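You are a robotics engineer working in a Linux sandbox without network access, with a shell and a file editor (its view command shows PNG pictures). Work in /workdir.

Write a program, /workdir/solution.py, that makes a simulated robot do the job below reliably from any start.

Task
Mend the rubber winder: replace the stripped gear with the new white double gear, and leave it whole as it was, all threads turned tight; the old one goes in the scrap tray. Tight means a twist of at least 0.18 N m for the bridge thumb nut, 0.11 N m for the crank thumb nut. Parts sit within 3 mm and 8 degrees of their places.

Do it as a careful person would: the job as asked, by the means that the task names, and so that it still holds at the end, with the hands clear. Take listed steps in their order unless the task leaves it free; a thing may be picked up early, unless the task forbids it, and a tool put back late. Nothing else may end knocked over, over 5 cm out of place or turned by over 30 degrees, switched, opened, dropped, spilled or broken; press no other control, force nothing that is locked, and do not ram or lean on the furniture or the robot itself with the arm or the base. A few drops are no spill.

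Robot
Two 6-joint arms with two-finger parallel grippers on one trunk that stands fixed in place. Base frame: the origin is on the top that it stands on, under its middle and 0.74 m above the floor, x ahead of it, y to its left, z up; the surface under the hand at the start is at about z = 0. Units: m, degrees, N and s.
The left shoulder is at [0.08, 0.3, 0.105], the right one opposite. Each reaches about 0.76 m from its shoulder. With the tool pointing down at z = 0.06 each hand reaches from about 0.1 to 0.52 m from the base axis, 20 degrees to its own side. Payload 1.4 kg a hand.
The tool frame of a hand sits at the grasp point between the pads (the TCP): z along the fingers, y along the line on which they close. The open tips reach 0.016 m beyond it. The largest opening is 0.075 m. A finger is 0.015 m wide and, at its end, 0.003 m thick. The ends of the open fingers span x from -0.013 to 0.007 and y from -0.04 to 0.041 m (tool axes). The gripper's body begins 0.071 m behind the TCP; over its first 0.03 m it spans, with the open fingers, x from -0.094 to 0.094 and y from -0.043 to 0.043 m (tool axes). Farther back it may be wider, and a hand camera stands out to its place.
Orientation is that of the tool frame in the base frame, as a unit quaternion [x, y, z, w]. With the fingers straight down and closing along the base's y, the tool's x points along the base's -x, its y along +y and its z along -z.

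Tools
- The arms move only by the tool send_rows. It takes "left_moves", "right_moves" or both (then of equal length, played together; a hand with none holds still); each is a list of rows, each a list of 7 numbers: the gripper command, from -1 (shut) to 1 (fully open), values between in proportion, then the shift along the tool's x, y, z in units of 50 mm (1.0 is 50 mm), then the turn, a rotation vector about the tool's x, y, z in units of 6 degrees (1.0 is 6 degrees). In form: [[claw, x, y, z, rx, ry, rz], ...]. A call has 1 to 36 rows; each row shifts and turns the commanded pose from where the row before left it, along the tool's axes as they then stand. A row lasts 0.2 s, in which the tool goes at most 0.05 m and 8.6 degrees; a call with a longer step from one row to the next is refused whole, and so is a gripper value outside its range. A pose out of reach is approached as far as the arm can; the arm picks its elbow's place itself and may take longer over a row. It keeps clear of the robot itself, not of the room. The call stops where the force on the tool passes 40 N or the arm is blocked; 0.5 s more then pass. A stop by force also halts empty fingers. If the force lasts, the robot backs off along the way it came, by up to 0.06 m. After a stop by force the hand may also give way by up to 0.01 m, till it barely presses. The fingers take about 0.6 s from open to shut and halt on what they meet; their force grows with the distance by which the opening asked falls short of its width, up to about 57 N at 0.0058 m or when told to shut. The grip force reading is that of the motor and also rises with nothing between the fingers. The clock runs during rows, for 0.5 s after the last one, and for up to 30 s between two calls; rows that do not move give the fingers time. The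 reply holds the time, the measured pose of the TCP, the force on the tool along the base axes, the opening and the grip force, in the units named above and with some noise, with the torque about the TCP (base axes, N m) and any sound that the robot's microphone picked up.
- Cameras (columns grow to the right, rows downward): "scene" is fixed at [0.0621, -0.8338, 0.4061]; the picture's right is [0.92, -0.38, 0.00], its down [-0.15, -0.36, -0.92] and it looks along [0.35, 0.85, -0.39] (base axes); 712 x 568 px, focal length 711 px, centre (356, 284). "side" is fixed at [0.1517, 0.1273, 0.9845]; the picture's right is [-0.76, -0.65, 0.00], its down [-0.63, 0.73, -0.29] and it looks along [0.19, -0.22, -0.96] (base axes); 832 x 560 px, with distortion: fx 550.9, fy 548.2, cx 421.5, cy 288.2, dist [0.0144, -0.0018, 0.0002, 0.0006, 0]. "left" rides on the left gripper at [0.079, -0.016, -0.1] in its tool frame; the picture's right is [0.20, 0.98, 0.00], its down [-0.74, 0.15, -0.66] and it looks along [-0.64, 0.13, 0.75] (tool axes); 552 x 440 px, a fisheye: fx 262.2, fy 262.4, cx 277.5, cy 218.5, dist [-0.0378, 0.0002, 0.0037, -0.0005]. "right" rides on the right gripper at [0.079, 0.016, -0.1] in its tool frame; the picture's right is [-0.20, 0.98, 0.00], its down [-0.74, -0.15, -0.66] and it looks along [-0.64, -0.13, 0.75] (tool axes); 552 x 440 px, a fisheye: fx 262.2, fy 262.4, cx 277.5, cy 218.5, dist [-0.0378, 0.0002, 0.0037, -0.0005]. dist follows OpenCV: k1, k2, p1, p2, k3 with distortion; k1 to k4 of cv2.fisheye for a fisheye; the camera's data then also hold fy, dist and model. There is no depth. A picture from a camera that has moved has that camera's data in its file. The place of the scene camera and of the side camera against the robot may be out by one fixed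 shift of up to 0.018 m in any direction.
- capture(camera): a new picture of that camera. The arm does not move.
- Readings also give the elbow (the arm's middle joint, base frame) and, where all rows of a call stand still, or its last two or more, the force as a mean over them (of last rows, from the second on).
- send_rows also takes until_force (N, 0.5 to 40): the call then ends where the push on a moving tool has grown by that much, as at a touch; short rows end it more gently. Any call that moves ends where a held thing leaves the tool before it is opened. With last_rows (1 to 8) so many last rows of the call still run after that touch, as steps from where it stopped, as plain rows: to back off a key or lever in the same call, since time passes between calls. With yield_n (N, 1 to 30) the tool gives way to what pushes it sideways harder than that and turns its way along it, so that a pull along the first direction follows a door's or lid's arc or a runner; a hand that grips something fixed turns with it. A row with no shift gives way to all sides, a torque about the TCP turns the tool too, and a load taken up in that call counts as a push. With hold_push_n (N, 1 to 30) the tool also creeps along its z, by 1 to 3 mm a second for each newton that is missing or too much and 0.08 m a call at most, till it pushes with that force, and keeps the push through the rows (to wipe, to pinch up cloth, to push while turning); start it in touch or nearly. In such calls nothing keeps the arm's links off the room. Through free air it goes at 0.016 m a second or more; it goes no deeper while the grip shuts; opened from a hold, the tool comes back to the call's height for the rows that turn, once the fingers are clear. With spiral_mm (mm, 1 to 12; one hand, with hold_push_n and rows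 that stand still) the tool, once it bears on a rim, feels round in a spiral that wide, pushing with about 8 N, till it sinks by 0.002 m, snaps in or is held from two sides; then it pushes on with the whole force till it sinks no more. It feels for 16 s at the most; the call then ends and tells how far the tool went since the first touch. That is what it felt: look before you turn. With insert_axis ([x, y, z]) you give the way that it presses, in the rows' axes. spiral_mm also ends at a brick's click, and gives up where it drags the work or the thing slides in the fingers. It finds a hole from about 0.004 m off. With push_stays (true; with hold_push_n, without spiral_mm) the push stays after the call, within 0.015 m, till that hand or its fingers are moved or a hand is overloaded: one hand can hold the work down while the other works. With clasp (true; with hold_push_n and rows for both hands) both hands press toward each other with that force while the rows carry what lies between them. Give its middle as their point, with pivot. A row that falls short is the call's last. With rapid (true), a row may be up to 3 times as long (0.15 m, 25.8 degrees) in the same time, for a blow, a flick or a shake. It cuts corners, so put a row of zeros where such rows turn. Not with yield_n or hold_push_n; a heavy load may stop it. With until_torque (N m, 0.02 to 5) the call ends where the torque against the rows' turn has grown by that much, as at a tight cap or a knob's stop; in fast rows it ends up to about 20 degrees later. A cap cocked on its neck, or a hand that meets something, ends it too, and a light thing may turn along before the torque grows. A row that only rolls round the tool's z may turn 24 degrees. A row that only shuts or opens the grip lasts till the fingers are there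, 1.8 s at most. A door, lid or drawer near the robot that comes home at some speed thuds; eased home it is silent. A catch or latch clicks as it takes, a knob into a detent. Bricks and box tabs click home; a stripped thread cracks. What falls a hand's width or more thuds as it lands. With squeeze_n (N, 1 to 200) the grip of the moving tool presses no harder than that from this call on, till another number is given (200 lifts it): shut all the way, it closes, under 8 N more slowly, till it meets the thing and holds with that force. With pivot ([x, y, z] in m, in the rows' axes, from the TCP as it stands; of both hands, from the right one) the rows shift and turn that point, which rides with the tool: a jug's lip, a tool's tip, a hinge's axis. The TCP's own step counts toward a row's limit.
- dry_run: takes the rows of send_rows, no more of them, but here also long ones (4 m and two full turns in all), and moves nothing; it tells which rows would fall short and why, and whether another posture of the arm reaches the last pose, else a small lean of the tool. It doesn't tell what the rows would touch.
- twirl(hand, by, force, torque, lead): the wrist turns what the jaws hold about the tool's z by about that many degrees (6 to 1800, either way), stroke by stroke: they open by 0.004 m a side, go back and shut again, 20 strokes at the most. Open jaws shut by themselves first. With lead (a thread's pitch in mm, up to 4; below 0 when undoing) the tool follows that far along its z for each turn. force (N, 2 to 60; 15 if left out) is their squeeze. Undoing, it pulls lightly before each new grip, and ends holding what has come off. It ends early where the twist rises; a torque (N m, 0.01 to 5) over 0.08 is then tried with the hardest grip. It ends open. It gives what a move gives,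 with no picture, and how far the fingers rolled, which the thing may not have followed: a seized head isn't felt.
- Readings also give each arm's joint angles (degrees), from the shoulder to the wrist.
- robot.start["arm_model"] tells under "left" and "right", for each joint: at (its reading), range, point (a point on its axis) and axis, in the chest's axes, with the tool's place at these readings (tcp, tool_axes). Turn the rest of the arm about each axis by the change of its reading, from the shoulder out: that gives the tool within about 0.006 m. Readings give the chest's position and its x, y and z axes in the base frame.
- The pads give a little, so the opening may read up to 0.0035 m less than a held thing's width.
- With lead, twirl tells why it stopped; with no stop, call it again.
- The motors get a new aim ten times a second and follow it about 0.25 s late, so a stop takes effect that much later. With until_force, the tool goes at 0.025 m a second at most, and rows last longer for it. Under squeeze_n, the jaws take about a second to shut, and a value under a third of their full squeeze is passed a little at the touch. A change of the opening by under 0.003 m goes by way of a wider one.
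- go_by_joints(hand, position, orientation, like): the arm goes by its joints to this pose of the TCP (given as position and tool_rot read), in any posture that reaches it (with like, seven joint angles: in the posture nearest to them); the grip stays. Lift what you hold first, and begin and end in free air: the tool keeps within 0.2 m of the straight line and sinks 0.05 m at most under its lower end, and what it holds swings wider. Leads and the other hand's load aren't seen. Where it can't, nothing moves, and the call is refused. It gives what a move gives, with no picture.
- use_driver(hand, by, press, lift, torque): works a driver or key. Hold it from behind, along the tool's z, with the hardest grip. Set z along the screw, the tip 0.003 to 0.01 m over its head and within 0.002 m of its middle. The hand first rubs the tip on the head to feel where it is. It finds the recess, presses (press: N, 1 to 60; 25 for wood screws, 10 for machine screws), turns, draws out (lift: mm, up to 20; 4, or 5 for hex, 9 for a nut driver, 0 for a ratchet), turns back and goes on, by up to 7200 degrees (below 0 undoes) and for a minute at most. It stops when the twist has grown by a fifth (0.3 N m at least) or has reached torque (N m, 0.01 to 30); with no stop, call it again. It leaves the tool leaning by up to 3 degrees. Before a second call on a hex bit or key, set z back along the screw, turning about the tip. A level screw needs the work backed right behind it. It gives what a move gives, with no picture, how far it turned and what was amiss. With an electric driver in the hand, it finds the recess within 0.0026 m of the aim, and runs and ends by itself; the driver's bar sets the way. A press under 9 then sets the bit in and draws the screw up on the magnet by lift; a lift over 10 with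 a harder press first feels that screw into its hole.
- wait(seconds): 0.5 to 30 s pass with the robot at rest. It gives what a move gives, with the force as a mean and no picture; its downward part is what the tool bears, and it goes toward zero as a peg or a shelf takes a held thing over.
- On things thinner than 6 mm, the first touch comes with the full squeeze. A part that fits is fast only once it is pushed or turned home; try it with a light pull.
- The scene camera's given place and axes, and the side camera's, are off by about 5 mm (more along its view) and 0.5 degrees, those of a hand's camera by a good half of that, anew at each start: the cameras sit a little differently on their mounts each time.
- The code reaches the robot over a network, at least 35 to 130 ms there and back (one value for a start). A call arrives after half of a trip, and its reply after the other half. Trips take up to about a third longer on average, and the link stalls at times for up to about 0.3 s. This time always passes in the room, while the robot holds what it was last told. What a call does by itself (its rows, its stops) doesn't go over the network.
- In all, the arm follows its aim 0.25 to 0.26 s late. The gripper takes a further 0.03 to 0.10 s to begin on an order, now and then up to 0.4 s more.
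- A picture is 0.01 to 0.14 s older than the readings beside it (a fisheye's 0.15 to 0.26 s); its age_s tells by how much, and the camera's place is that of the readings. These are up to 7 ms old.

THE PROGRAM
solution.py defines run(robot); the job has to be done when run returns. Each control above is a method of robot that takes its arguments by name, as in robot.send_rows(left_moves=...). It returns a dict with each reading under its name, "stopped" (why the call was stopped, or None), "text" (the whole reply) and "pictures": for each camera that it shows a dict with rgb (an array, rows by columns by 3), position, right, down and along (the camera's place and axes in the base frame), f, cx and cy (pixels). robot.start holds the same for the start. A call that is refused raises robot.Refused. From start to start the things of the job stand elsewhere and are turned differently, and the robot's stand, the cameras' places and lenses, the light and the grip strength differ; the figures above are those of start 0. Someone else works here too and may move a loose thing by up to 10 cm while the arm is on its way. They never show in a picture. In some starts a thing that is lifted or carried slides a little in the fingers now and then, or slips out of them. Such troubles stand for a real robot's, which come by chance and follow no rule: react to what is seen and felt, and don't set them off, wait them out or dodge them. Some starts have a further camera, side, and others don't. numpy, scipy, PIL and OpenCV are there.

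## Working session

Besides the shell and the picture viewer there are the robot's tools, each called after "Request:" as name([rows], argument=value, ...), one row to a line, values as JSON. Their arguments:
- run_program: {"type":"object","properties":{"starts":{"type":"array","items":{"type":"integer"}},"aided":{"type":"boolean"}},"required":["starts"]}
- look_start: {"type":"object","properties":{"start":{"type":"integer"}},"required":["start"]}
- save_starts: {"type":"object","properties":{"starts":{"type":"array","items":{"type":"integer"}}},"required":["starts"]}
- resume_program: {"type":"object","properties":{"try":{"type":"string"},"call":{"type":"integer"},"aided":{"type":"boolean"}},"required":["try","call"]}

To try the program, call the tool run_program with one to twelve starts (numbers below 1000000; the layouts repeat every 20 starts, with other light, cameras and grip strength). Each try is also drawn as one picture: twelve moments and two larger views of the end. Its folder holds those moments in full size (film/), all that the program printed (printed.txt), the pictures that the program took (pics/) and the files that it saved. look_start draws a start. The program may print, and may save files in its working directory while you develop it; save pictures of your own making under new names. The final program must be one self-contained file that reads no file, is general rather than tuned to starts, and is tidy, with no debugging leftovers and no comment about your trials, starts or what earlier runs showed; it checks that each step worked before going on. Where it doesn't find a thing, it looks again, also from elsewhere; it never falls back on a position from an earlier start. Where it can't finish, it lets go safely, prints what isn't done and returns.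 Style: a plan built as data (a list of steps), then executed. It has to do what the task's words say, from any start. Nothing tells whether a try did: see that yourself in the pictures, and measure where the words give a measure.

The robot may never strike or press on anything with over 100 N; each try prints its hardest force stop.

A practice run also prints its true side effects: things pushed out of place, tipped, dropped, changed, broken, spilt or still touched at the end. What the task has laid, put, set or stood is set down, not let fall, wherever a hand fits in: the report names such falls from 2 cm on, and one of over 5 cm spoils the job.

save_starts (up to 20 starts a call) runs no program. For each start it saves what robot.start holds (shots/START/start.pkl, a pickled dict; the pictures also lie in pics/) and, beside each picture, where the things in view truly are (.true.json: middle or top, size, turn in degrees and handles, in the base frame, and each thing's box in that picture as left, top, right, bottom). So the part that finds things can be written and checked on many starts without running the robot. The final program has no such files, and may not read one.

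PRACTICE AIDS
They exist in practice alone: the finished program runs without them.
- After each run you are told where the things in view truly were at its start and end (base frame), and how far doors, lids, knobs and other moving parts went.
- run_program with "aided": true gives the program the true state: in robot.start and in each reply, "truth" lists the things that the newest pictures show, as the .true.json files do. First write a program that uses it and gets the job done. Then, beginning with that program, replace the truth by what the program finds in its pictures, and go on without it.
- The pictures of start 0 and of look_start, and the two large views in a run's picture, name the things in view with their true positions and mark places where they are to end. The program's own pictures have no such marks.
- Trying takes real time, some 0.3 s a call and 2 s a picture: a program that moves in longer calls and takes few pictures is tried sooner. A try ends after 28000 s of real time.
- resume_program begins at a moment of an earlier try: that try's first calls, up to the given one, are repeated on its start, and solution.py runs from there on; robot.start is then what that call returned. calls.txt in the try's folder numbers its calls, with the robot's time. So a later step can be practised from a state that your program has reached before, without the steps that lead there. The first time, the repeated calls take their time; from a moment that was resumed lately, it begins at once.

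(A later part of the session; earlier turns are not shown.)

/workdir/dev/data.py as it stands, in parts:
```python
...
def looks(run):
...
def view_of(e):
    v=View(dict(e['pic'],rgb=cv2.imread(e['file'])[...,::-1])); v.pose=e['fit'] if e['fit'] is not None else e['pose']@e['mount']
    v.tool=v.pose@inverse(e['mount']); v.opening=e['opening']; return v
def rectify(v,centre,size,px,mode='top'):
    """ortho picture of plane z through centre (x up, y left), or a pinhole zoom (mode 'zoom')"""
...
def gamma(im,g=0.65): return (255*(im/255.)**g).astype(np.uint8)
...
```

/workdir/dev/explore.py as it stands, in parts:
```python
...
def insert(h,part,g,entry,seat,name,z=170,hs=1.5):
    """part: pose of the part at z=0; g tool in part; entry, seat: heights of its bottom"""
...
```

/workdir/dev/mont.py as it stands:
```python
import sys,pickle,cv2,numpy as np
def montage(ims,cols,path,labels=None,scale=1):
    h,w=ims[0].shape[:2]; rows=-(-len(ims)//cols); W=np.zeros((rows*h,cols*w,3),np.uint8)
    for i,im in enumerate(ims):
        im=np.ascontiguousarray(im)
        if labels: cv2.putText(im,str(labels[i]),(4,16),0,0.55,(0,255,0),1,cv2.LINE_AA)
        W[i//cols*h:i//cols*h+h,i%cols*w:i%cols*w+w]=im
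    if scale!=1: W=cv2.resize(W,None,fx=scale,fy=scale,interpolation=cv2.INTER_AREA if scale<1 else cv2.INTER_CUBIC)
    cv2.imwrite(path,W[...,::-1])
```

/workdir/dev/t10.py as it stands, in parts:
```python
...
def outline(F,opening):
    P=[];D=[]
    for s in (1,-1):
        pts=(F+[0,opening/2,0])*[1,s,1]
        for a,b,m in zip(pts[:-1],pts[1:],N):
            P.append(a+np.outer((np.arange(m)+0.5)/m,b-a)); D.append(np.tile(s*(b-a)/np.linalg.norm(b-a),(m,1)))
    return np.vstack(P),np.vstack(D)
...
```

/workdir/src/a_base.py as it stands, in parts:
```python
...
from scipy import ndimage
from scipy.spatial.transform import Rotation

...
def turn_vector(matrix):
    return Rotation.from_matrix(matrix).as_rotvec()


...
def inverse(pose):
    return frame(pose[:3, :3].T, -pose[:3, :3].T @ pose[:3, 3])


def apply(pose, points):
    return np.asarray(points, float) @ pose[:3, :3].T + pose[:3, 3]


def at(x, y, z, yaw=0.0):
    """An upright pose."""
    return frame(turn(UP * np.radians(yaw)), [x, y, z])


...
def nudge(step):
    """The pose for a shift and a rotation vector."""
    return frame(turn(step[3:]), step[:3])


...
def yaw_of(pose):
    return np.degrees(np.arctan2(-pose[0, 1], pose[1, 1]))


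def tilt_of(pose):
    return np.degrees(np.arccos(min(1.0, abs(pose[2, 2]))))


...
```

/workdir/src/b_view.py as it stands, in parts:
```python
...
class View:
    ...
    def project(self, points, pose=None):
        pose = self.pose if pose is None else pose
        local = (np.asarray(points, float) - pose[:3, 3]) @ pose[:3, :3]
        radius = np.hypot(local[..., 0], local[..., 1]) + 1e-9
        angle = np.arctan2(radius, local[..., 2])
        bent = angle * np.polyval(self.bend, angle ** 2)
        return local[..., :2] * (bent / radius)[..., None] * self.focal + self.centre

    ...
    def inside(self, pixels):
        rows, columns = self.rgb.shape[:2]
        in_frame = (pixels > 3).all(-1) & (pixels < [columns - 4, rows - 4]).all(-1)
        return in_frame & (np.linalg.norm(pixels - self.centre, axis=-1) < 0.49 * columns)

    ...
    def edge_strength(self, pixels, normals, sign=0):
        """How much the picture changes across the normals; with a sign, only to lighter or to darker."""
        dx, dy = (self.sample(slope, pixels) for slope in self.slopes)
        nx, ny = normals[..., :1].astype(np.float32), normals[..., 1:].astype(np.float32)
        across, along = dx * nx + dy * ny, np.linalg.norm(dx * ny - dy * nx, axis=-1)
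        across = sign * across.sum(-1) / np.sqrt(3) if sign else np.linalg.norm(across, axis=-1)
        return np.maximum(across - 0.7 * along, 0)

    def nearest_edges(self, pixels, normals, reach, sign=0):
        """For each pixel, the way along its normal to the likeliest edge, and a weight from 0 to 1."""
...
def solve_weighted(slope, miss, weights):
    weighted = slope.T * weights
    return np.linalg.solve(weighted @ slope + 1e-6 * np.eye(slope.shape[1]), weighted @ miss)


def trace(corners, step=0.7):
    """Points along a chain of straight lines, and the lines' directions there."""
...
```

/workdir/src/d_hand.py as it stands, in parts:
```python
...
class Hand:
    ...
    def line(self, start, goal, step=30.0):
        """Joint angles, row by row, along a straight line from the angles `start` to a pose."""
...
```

View /workdir/pics/m1.png

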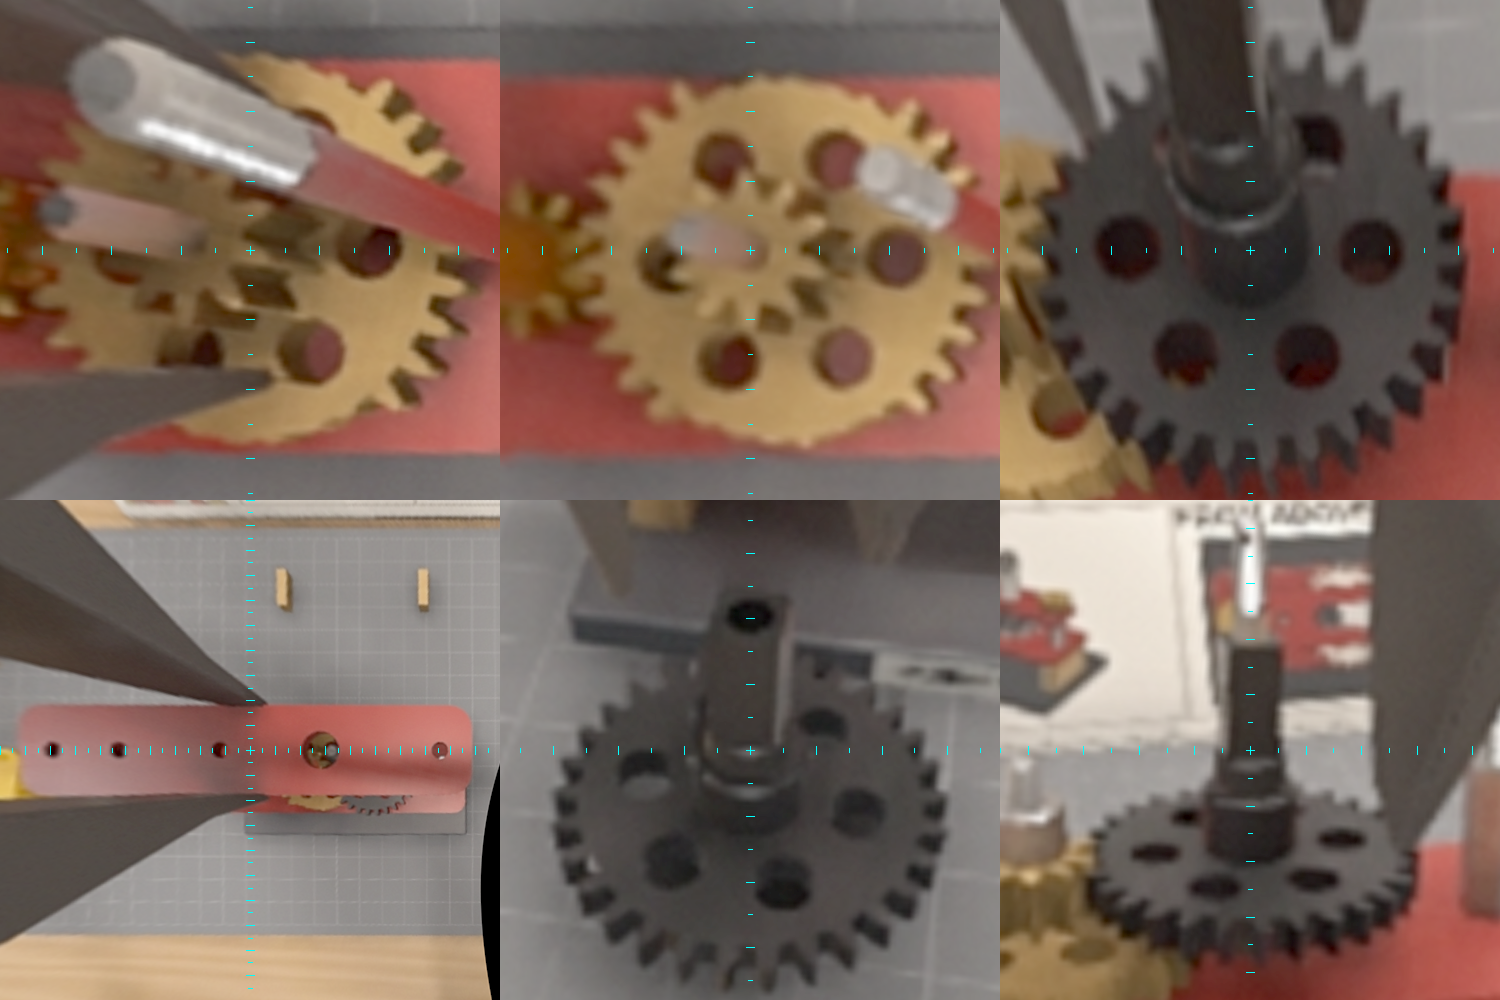

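```bash
cd /workdir; cat > src/c_shape.py <<'E'
# ---------------------------------------------------------------- shapes

def circle(radius, x=0.0, y=0.0):
    angles = np.linspace(0, 2 * np.pi, 16 if radius < 6 else 32, endpoint=False)
    return np.c_[np.cos(angles), np.sin(angles)] * radius + [x, y]


def box(half_x, half_y, y=0.0, corner=0.0):
    angles = np.radians(np.add.outer([0, 90, 180, 270], [0, 30, 60, 90] if corner else [45])).ravel()
    sides = np.repeat([[1, 1], [-1, 1], [-1, -1], [1, -1]], len(angles) // 4, axis=0)
    return sides * [half_x - corner, half_y - corner] + np.c_[np.cos(angles), np.sin(angles)] * corner + [0, y]


def teeth(count, first=0.0):
    """The outline of a gear of module 2, with a tooth at the angle `first`."""
    tooth = np.array([[-2.4, -1.65], [-0.3, -1.35], [1.6, -0.55], [1.6, 0.55], [-0.3, 1.35], [-2.4, 1.65]])
    angles = np.radians(first + 360 * np.arange(count) / count)
    corners = np.outer(np.exp(1j * angles), (tooth + [count, 0]) @ [1, 1j]).ravel()
    return np.c_[corners.real, corners.imag]


def lightening_holes():
    return [circle(4.4, 17.4 * np.cos(angle), 17.4 * np.sin(angle)) for angle in np.radians(np.arange(30, 360, 60))]


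class Prism:
    """An upright piece of a part: an outline between two heights, with holes in its top."""

    def __init__(self, outline, low, high, *holes):
        hull = ConvexHull(outline)
        self.outline, self.holes, self.corners = outline, holes, outline[hull.vertices]
        self.low, self.high = low, high
        sides = np.insert(hull.equations, 2, 0, axis=1)
        sides[:, 3] += 1.5 * (len(self.corners) < len(outline))
        self.faces = np.vstack([sides, [0, 0, 1, -high], [0, 0, -1, low]])
        self.top = [self.ring(line, high) for line in (outline, *holes)]
        self.foot = self.ring(self.corners, low)

    @staticmethod
    def ring(line, height):
        return trace(np.insert(np.vstack([line, line[:1]]), 2, height, axis=1), 1.0)

    def edges(self, eye):
        """The edges that face an eye above the piece, as points and directions."""
        def facing(points, tangents):
            return tangents[:, 1] * (eye[0] - points[:, 0]) > tangents[:, 0] * (eye[1] - points[:, 1])

        front = facing(*self.foot)
        sides = facing(self.corners, np.roll(self.corners, -1, 0) - self.corners)
        uprights = [trace(np.array([[*corner, self.low], [*corner, self.high]]), 1.0)
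                    for corner in self.corners[sides != np.roll(sides, 1)]]
        return self.top + uprights + [(self.foot[0][front], self.foot[1][front])]


def hidden(points, eye, faces, margin):
    """Which points lie behind a convex body, given by its faces and grown by `margin`."""
    start = points @ faces[:, :3].T + faces[:, 3] - margin
    rate = (eye - points) @ faces[:, :3].T
    crossing = -start / np.where(np.abs(rate) < 1e-9, 1e-9, rate)
    enters = np.where(rate < -1e-9, crossing, 0).max(1)
    return enters < np.where(rate >= -1e-9, crossing, 1).min(1)


def placed(faces, pose):
    normals = faces[:, :3] @ pose[:3, :3].T
    return np.c_[normals, faces[:, 3] - normals @ pose[:3, 3]]


FINGER = ConvexHull([[6, 0, TIP], [6, 2.6, TIP], [-5.1, 0, TIP], [-5.1, 2.6, TIP], [6, 7.6, -12], [6, 28, -60],
                     [6, 0, -60], [-70, 0, -60], [-70, 28, -60]]).equations


def fingers(tool, opening):
    return [placed(FINGER * [1, side, 1, 1], tool @ at(0, side * opening / 2, 0)) for side in (1, -1)]


class Shape:
    """What a part looks like. Its origin is the middle of its underside."""

    def __init__(self, colour, *pieces):
        self.colour, self.pieces = colour, pieces
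        self.radius = max(np.linalg.norm(piece.outline, axis=1).max() for piece in pieces)
        self.height = max(piece.high for piece in pieces)

    def bodies(self, pose):
        return [placed(piece.faces, pose) for piece in self.pieces]

    def edges(self, view, pose, bodies):
        """The edges that show in a picture, past the part itself and the other bodies."""
        local = inverse(pose)
        eye = apply(local, view.pose[:3, 3])
        found = []
        for piece in self.pieces:
            points, tangents = (np.vstack(each) for each in zip(*piece.edges(eye)))
            keep = view.inside(view.project(apply(pose, points)))
            for other in self.pieces:
                if other is not piece:
                    keep &= ~hidden(points, eye, other.faces, -0.2)
            for faces in bodies:
                keep &= ~hidden(points, eye, placed(faces, local), 0.6)
            found.append((points[keep], tangents[keep]))
        return [np.vstack(each) for each in zip(*found)]

    def search(self, view, poses, bodies):
        """The one of these poses, all near the middle one, whose edges show best."""
        points, tangents = self.edges(view, poses[len(poses) // 2], bodies)
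        if len(points) < 20:
            return poses[len(poses) // 2]
        some = np.random.default_rng(0).permutation(len(points))[:150]
        turns = np.swapaxes(poses[:, :3, :3], 1, 2)
        strength = view.edge_strength(*view.normals(points[some] @ turns + poses[:, None, :3, 3], tangents[some] @ turns))
        return poses[(strength / (strength + 0.015)).mean(1).argmax()]

    def refine(self, view, pose, freedom, bodies):
        """Fits the pose to the picture's edges. The rows of `freedom` are the shifts and turns, in the
        part's axes, that are to be expected. Also gives the share of the edges that show."""
        first, amounts = pose, np.zeros(len(freedom))
        for reach in (2.5, 2, 1.5, 1.5, 1.2, 1.2):
            points, tangents = self.edges(view, pose, bodies)
            if len(points) < 20:
                return first, 0.0
            pixels, normals = view.normals(apply(pose, points), tangents @ pose[:3, :3].T)
            miss, weights = view.nearest_edges(pixels, normals, reach)
            slope = np.stack([((view.project(apply(pose @ nudge(0.01 * way), points)) - pixels) * normals).sum(1)
                              for way in freedom], 1) / 0.01
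            trust = weights / (1 + (miss / (0.4 * reach)) ** 2)
            amounts += solve_weighted(np.vstack([slope, np.eye(len(freedom))]), np.r_[miss, -amounts],
                                      np.r_[trust, np.ones(len(freedom))])
            pose = first @ nudge(amounts @ freedom)
        return pose, float((np.minimum(1, 4 * weights) * (np.abs(miss) < 0.7)).mean())


WHITE, BLACK, STEEL, BRASS, TAN, RED, YELLOW = "white", "black", "steel", "brass", "tan", "red", "yellow"


def double_gear(colour):
    return Shape(colour, Prism(teeth(30), 0, 8, *lightening_holes()), Prism(teeth(10), 8, 20, circle(3.3)))


BRIDGE_NUT = Shape(BRASS, Prism(circle(13), 0, 14, circle(3.3)))
CRANK_NUT = Shape(BLACK, Prism(circle(6.5), 0, 5), Prism(circle(11), 5, 14, circle(3.3)))
SPACER = Shape(STEEL, Prism(circle(6.5), 0, 9, circle(3.3)))
DRIVE_GEAR = Shape(BLACK, Prism(circle(6), 0, 11), Prism(teeth(30, 6), 11, 18, *lightening_holes()),
                   Prism(circle(8), 18, 29), Prism(circle(6.5), 29, 36), Prism(box(5, 5), 36, 58, circle(3.3)))
BRIDGE = Shape(RED, Prism(box(18, 90, 0, 8), 0, 5, circle(7.3, 0, -29), *(circle(3.4, 0, y) for y in (77, 51, 11, -77))))
CRANK = Shape(STEEL, Prism(circle(10), 0, 27, box(5.3, 5.3)), Prism(box(8, 28, 33), 21, 27), Prism(circle(7.5, 0, 53), 27, 52))
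PINION = Shape(BRASS, Prism(teeth(10, 18), 0, 8), Prism(circle(7), 8, 30))
TRAY = Shape(YELLOW, Prism(box(50, 65), 0, 25, box(45, 60)))


E
sed -i 's/^from scipy.spatial.transform import Rotation/from scipy.spatial import ConvexHull\nfrom scipy.spatial.transform import Rotation/' src/a_base.py
cd dev; cat >> data.py <<'E'
def overlay(v,shape,pose,bodies,size,px=500,g=0.65,centre=None,mode='zoom'):
    c=apply(pose,[0,0,shape.height/2]) if centre is None else apply(pose,centre)
    im,to=rectify(v,c,size,px,mode); im=np.ascontiguousarray(gamma(im,g))
    P,_=shape.edges(v,pose,bodies)
    for p in to(apply(pose,P)): cv2.circle(im,(int(p[0]*4),int(p[1]*4)),4,(0,255,0),-1,cv2.LINE_AA,2)
    return im
FLAT=np.diag([3,3,0,0,0,0.1])[[0,1,5]]
ALL=np.diag([3,3,3,.1,.1,.1])
def six(P): return np.r_[P[:3,3],np.degrees(turn_vector(P[:3,:3]))]
E
cat > t16.py <<'E'
from data import *
L=looks('014'); K=looks('011')
for k,e in enumerate(K): print(k,e['step'],e['pose'][:3,3].round(),round(yaw_of(e['pose'])),round(tilt_of(e['pose'])),round(e['opening']),end=' | ')
ims=[]
for e,S,P,s in [(L[11],BRIDGE_NUT,at(70,-250,9),36),(L[36],SPACER,at(69,-301,9),24),(L[45],DRIVE_GEAR,at(-92,52,9,-3),80),(L[22],BRIDGE,at(-20,-353,9,-89),160),(L[57],double_gear(TAN),at(62,125,9,-58),72),(K[-1],CRANK,at(-30,170,9),90)]:
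    v=view_of(e); B=fingers(v.tool,v.opening); t=time.time(); Q,sc=S.refine(v,P,FLAT,B); print(six(Q),sc,time.time()-t)
    ims.append(overlay(v,S,Q,B,s))
montage(ims,3,'/workdir/pics/m1.png')
E
python t16.py
```

```text
0  [ -62. -150.  185.] 0 7 75 | 1  [ -60. -200.  110.] 0 1 75 | 2  [  21. -251.   89.] 0 0 75 | 3  [  60. -166.   91.] 0 0 75 | 4 surveyed [ -2. -31. 148.] -86 2 34 | 5 surveyed [ -0. -31. 149.] -85 3 34 | 6 surveyed [ -2. -30. 149.] -85 3 34 | 7 surveyed [ -2. -31. 149.] -85 3 34 | 8 surveyed [  0. -31. 136.] -85 0 34 | 9 surveyed [  1. -30. 136.] -85 0 33 | 10 surveyed [  1. -31. 138.] -84 0 33 | 11 surveyed [  1. -30. 139.] -85 0 32 | 12 surveyed [ -0. -31. 140.] -85 0 33 | 13 surveyed [  1. -31. 139.] -84 0 33 | 14 surveyed [ -2. -29. 159.] 120 1 21 | 15 nut off [  70. -150.   41.] 0 2 21 | 16 nut off [  73. -149.   41.] 0 2 21 | 17 nut off [  70. -150.   27.] 0 0 34 | 18 nut off [  71. -151.   50.] 1 1 34 | 19 crank nut parked [ -2. -33. 136.] 90 16 32 | 20 crank nut parked [  0. -34. 137.] 90 17 32 | 21 crank nut parked [ -1. -34. 137.] 90 17 32 | 22 crank nut parked [ -2. -34. 137.] 90 17 32 | 23 crank nut parked [  0. -33. 117.] 90 15 32 | 24 crank nut parked [  0. -34. 117.] 90 15 19 | 25 crank nut parked [  1. -33. 154.] 90 14 18 | 26 crank off [-32. 163.  56.] 90 15 18 | 27 crank off [-25. 169.  62.] 90 17 18 | 28 crank off [-29. 165.  57.] 90 16 18 | 29 crank off [-27. 168.  57.] 90 17 18 | 30 crank off [-28. 168.  57.] 90 17 18 | 31 crank off [-30. 166.  57.] 90 16 18 | 32 crank off [-29. 167.  57.] 90 17 18 | 33 crank off [-28. 168.  57.] 90 17 18 | 34 crank off [-30. 166.  44.] 90 15 18 | 35 crank off [-30. 167.  41.] 90 15 18 | 36 crank off [-27. 165.  72.] 90 15 32 | [  69.82 -249.63    9.      0.      0.      0.16] 0.6813187003135681 0.013936042785644531
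[  68.97 -300.84    9.      0.      0.      0.48] 0.5525304675102234 0.008055925369262695
[-92.14  51.95   9.     0.     0.    -3.22] 0.5963479280471802 0.04666280746459961
[ -19.01 -352.54    9.      0.      0.    -89.08] 0.9755043387413025 0.020514726638793945
[ 62.06 124.72   9.     0.     0.   -58.02] 0.5101412534713745 0.0260770320892334
[-29.39 168.88   9.     0.     0.    -0.2 ] 0.3482959568500519 0.024341344833374023
```

View /workdir/pics/m1.png

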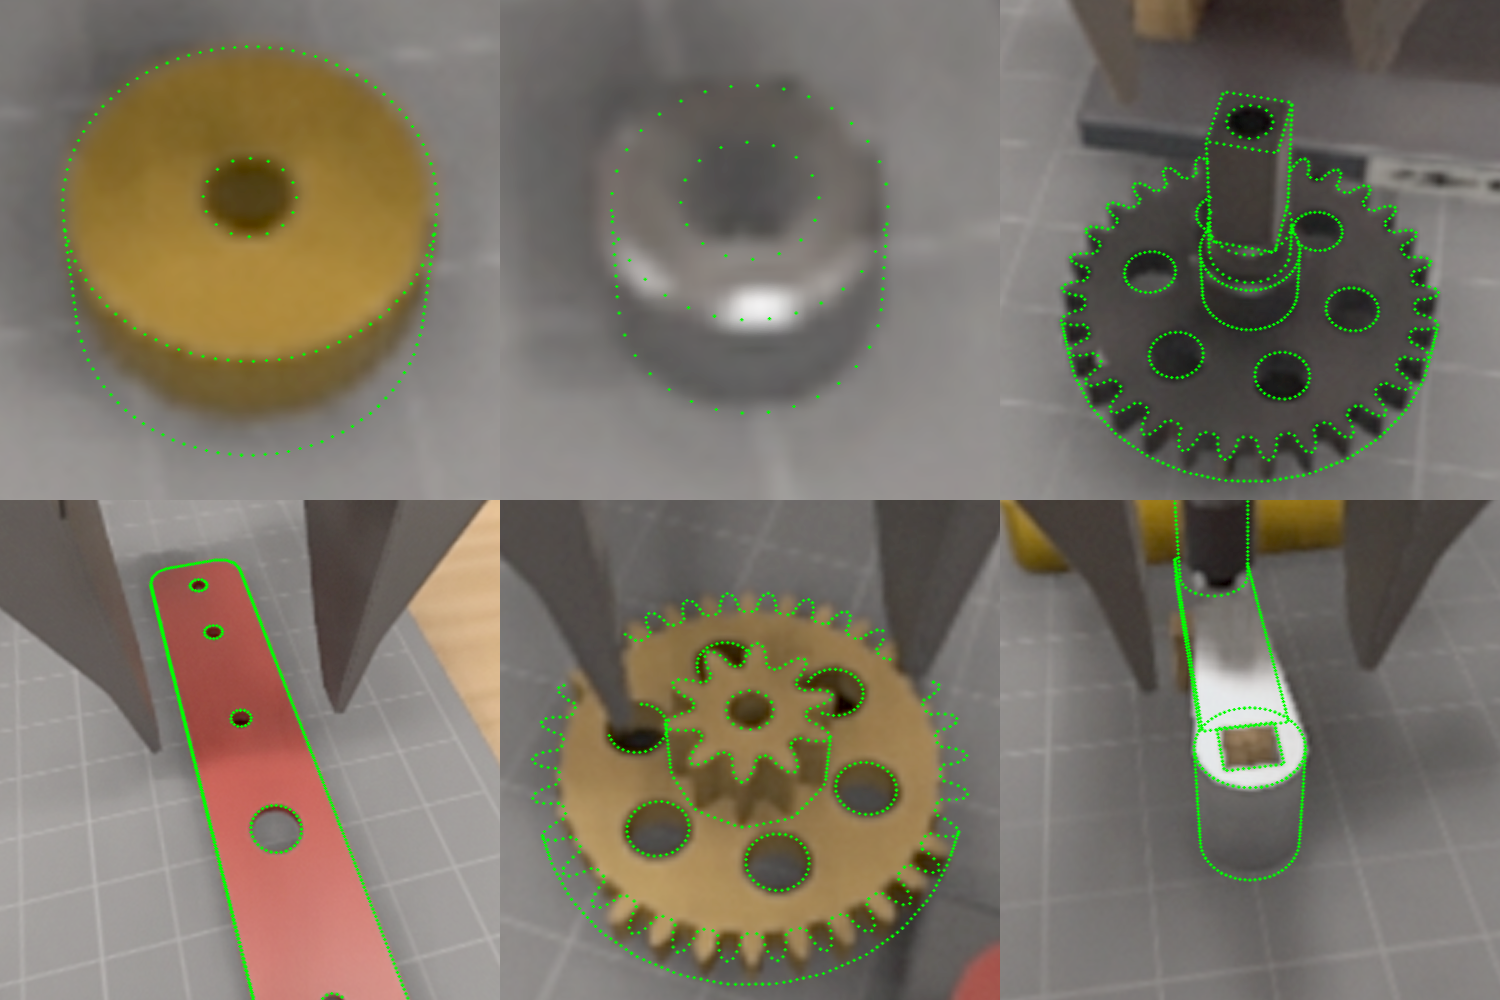

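```bash
cd /workdir/dev; cat > t17.py <<'E'
from data import *
L=looks('014'); K=looks('011')
CRANK=Shape(STEEL, Prism(np.vstack([circle(10)[16:], [[10,0]],circle(7.5,0,53)[:17]]),21,27,box(5.2,5.2)),Prism(circle(10), 0, 21),  Prism(circle(7.5, 0, 53), 27, 52))
BN=Shape(BRASS, Prism(circle(6.5), 0, 5), Prism(circle(12.8), 5, 14, circle(3.3)))
ims=[]
for e,S,P,s in [(K[19],CRANK,at(0,-30,89),90),(K[9],CRANK,at(0,-30,89),90),(L[45],CRANK,at(-30,170,9),90),(K[18],CRANK_NUT,at(68,-149,9),36),(L[25],BN,at(72,-201,9),44),(K[19],BN,at(0,-78,88.5),44)]:
    v=view_of(e); B=fingers(v.tool,v.opening); t=time.time(); Q,sc=S.refine(v,P,FLAT,B); print(six(Q),sc,time.time()-t)
    ims.append(overlay(v,S,Q,B,s,centre=(0,25,25) if S is CRANK else None))
montage(ims,3,'/workdir/pics/m1.png')
E
python t17.py
```

```text
[  0.01 -29.84  89.     0.     0.    -0.62] 0.5877582430839539 0.025671720504760742
[  0.2  -29.7   89.     0.     0.     0.13] 0.47792690992355347 0.04061579704284668
[-32.83 168.68   9.     0.     0.    -1.57] 0.642214298248291 0.02479100227355957
[  68.48 -148.92    9.      0.      0.     -0.14] 0.9285714030265808 0.013159036636352539
[  71.05 -200.71    9.      0.      0.     -0.06] 0.6282722353935242 0.01436305046081543
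[  0.18 -77.62  88.5    0.     0.     0.08] 0.8372092843055725 0.01399540901184082
```

View /workdir/pics/m1.png

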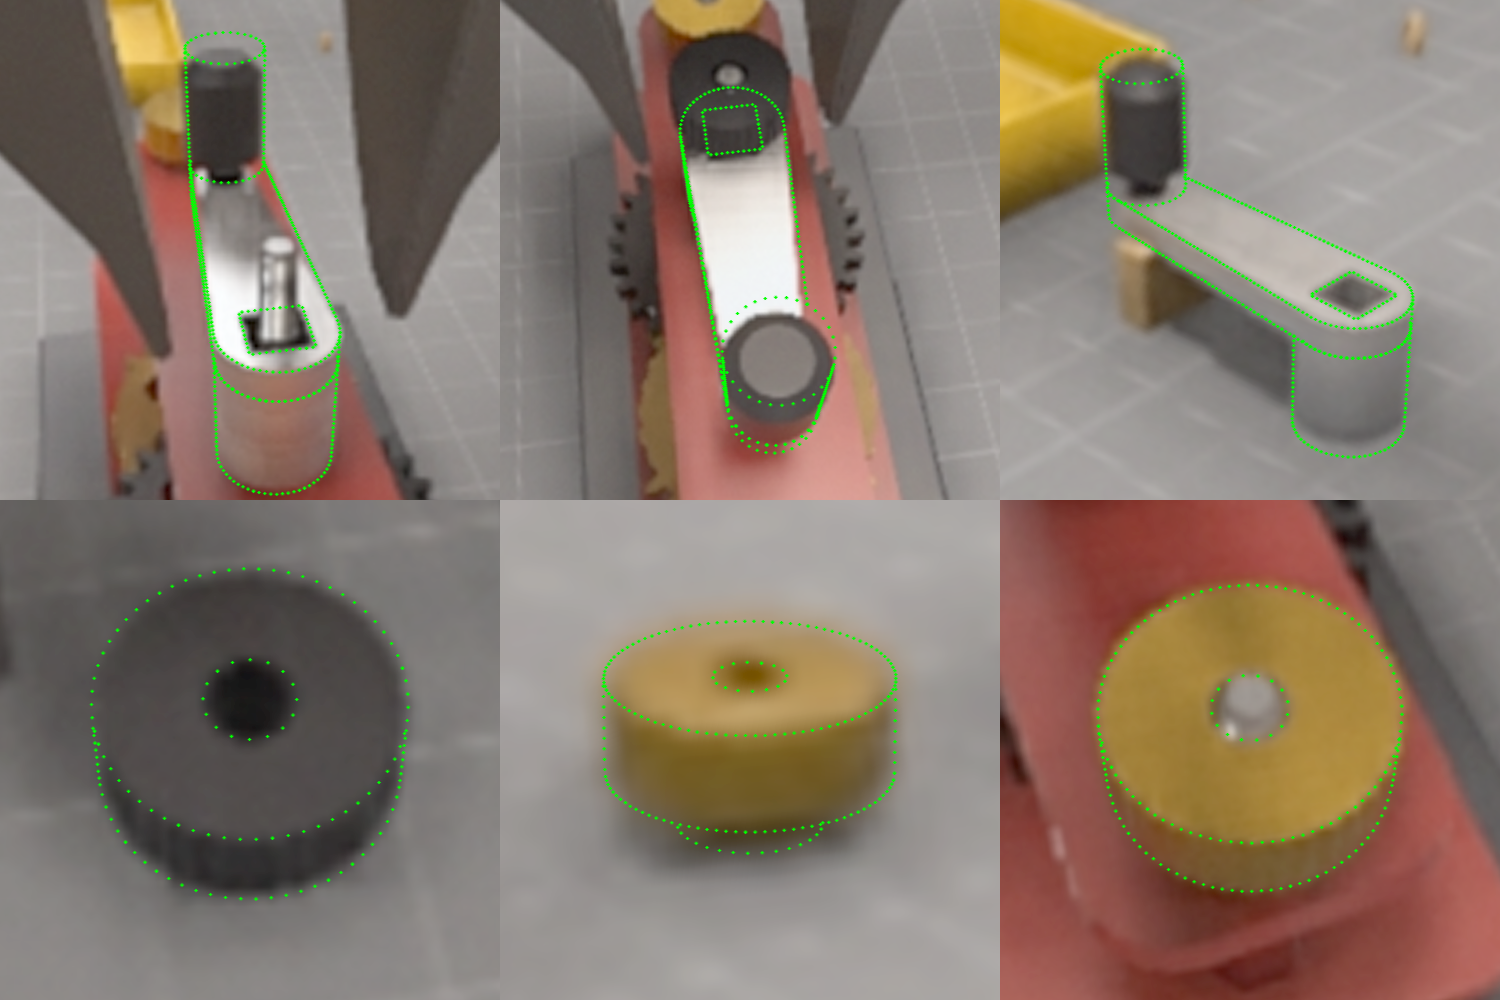

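```bash
cd /workdir/dev; cat > t18.py <<'E'
from data import *
L=looks('014'); K=looks('011')
def tune(make,p0,cases,steps=(0.6,0.3,0.15)):
    vs=[(view_of(e),P,fr,ex) for e,P,fr,ex in cases]
    def score(p):
        S=make(*p); tot=0
        for v,P,fr,ex in vs:
            B=fingers(v.tool,v.opening)+ex; Q,_=S.refine(v,P,fr,B); pts,tg=S.edges(v,Q,B)
            s=v.edge_strength(*v.normals(apply(Q,pts),tg@Q[:3,:3].T)); tot+=(s/(s+0.03)).mean()
        return tot/len(vs)
    p=np.array(p0,float); best=score(p); s0=best
    for st in steps:
        for rep in range(2):
            for i in range(len(p)):
                for d in (st,-st):
                    q=p.copy(); q[i]+=d; s=score(q)
                    if s>best: best,p=s,q; break
    print(p,round(s0,3),round(best,3))
    for v,P,fr,ex in vs:
        Q,sc=make(*p).refine(v,P,fr,fingers(v.tool,v.opening)+ex); print('   ',six(Q)[[0,1,5]],round(sc,2),end='')
    print()
tune(lambda r,lo,hi,h:Shape(BRASS,Prism(circle(6.5),0,lo),Prism(circle(r),lo,hi,circle(h))),[12.8,5,14,3.2],[(L[11],at(70,-250,9),FLAT,[]),(K[19],at(0,-78,88.5),FLAT,[]),(K[9],at(0,76,88.5),FLAT,[]),(K[18],at(0,-78,88.5),FLAT,[]),(L[33],at(70,-250,9),FLAT,[])][:3])
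tune(lambda r,lo,hi,h:Shape(BLACK,Prism(circle(6.5),0,lo),Prism(circle(r),lo,hi,circle(h))),[10.8,5,14,3.2],[(K[18],at(68.5,-149,9),FLAT,[]),(K[17],at(68.5,-149,9),FLAT,[]),(K[7],at(0,-30,116),FLAT,[]),(K[8],at(0,-30,116),FLAT,[])])
tune(lambda r,hi,h:Shape(STEEL,Prism(circle(r),0,hi,circle(h))),[6.5,9,3.3],[(L[36],at(69,-301,9),FLAT,[]),(L[35],at(69,-301,9),FLAT,[]),(L[29],at(0,10,73),FLAT,[]),(L[28],at(0,10,73),FLAT,[]),(L[27],at(0,10,73),FLAT,[])])
def crank(r,re,ye,lo,hi,sq,rk,yk,klo,khi): return Shape(STEEL, Prism(np.vstack([circle(r)[16:], [[r,0]],circle(re,0,ye)[:17]]),lo,hi,box(sq,sq)),Prism(circle(r), 0, lo),  Prism(circle(rk, 0, yk), klo, khi))
nut=CRANK_NUT.bodies(at(0,-30,117))
tune(crank,[10,7.5,53,21,27,5.2,7.4,52.5,30,49],[(K[19],at(0,-30,89),FLAT,[]),(K[22],at(0,-30,89),FLAT,[]),(K[23],at(0,-30,89),FLAT,[]),(K[9],at(0,-30,89),FLAT,nut),(K[7],at(0,-30,89),FLAT,nut),(K[0],at(0,-30,89),FLAT,nut),(K[36],at(-30,169,9),FLAT,[])])
def dg(lo,hi,r1,z1,r2,z2,sq,top): return Shape(BLACK, Prism(circle(6), 0, lo), Prism(teeth(30, 6), lo,hi, *lightening_holes()),Prism(circle(r1), hi, z1), Prism(circle(r2), z1, z2), Prism(box(sq,sq), z2, top, circle(3.3)))
tune(dg,[11,18,8,29,6.5,36,5,58],[(L[45],at(-92,52,9,-3),FLAT,[]),(L[38],at(0,-30,53,-2),FLAT,[]),(L[29],at(0,-30,53,0),FLAT,[]),(L[25],at(0,-30,53,0),FLAT,[]),(L[28],at(0,-30,53,0),FLAT,[])],(0.6,0.3))
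E
time python t18.py
```

```text
[12.95  6.05 14.3   3.35] 0.706 0.709
    [  69.65 -249.61    0.84] 0.93    [  0.17 -77.78  -0.93] 0.87    [ 0.21 76.43  0.07] 0.91
[10.8   5.45 13.85  3.2 ] 0.652 0.655
    [  68.38 -148.94    0.09] 0.95    [  68.36 -149.01    0.06] 0.91    [  0.35 -29.57  -0.01] 0.9    [  0.3  -29.56  -0.21] 0.82
[6.8  8.25 2.85] 0.462 0.495
    [  69.47 -300.71    0.43] 0.76    [  69.55 -300.4     0.26] 0.54    [ 0.37 10.61 -0.17] 0.52    [ 0.08 10.28 -0.08] 0.56    [ 0.31 10.72 -0.32] 0.75
[10.    6.9  51.35 18.9  26.4   5.05  7.55 52.65 29.55 47.5 ] 0.585 0.635
    [  0.14 -29.15  -0.26] 0.66    [  0.15 -29.13  -0.07] 0.64    [  0.07 -29.13  -0.28] 0.66    [  0.21 -28.87  -0.05] 0.74    [  0.45 -28.86   0.33] 0.77    [  0.39 -29.04   0.28] 0.58    [-29.21 169.38  -1.31] 0.65
[11.6 17.4  8.6 28.4  6.5 35.4  5.  57.7] 0.479 0.491
    [-91.88  52.01  -3.19] 0.64    [  0.44 -29.93  -1.24] 0.68    [  0.3  -29.65  -1.16] 0.57    [  0.81 -30.13  -0.9 ] 0.65    [  0.33 -29.8   -1.17] 0.56
real	1m1.059s
user	1m0.910s
sys	0m0.288s
```

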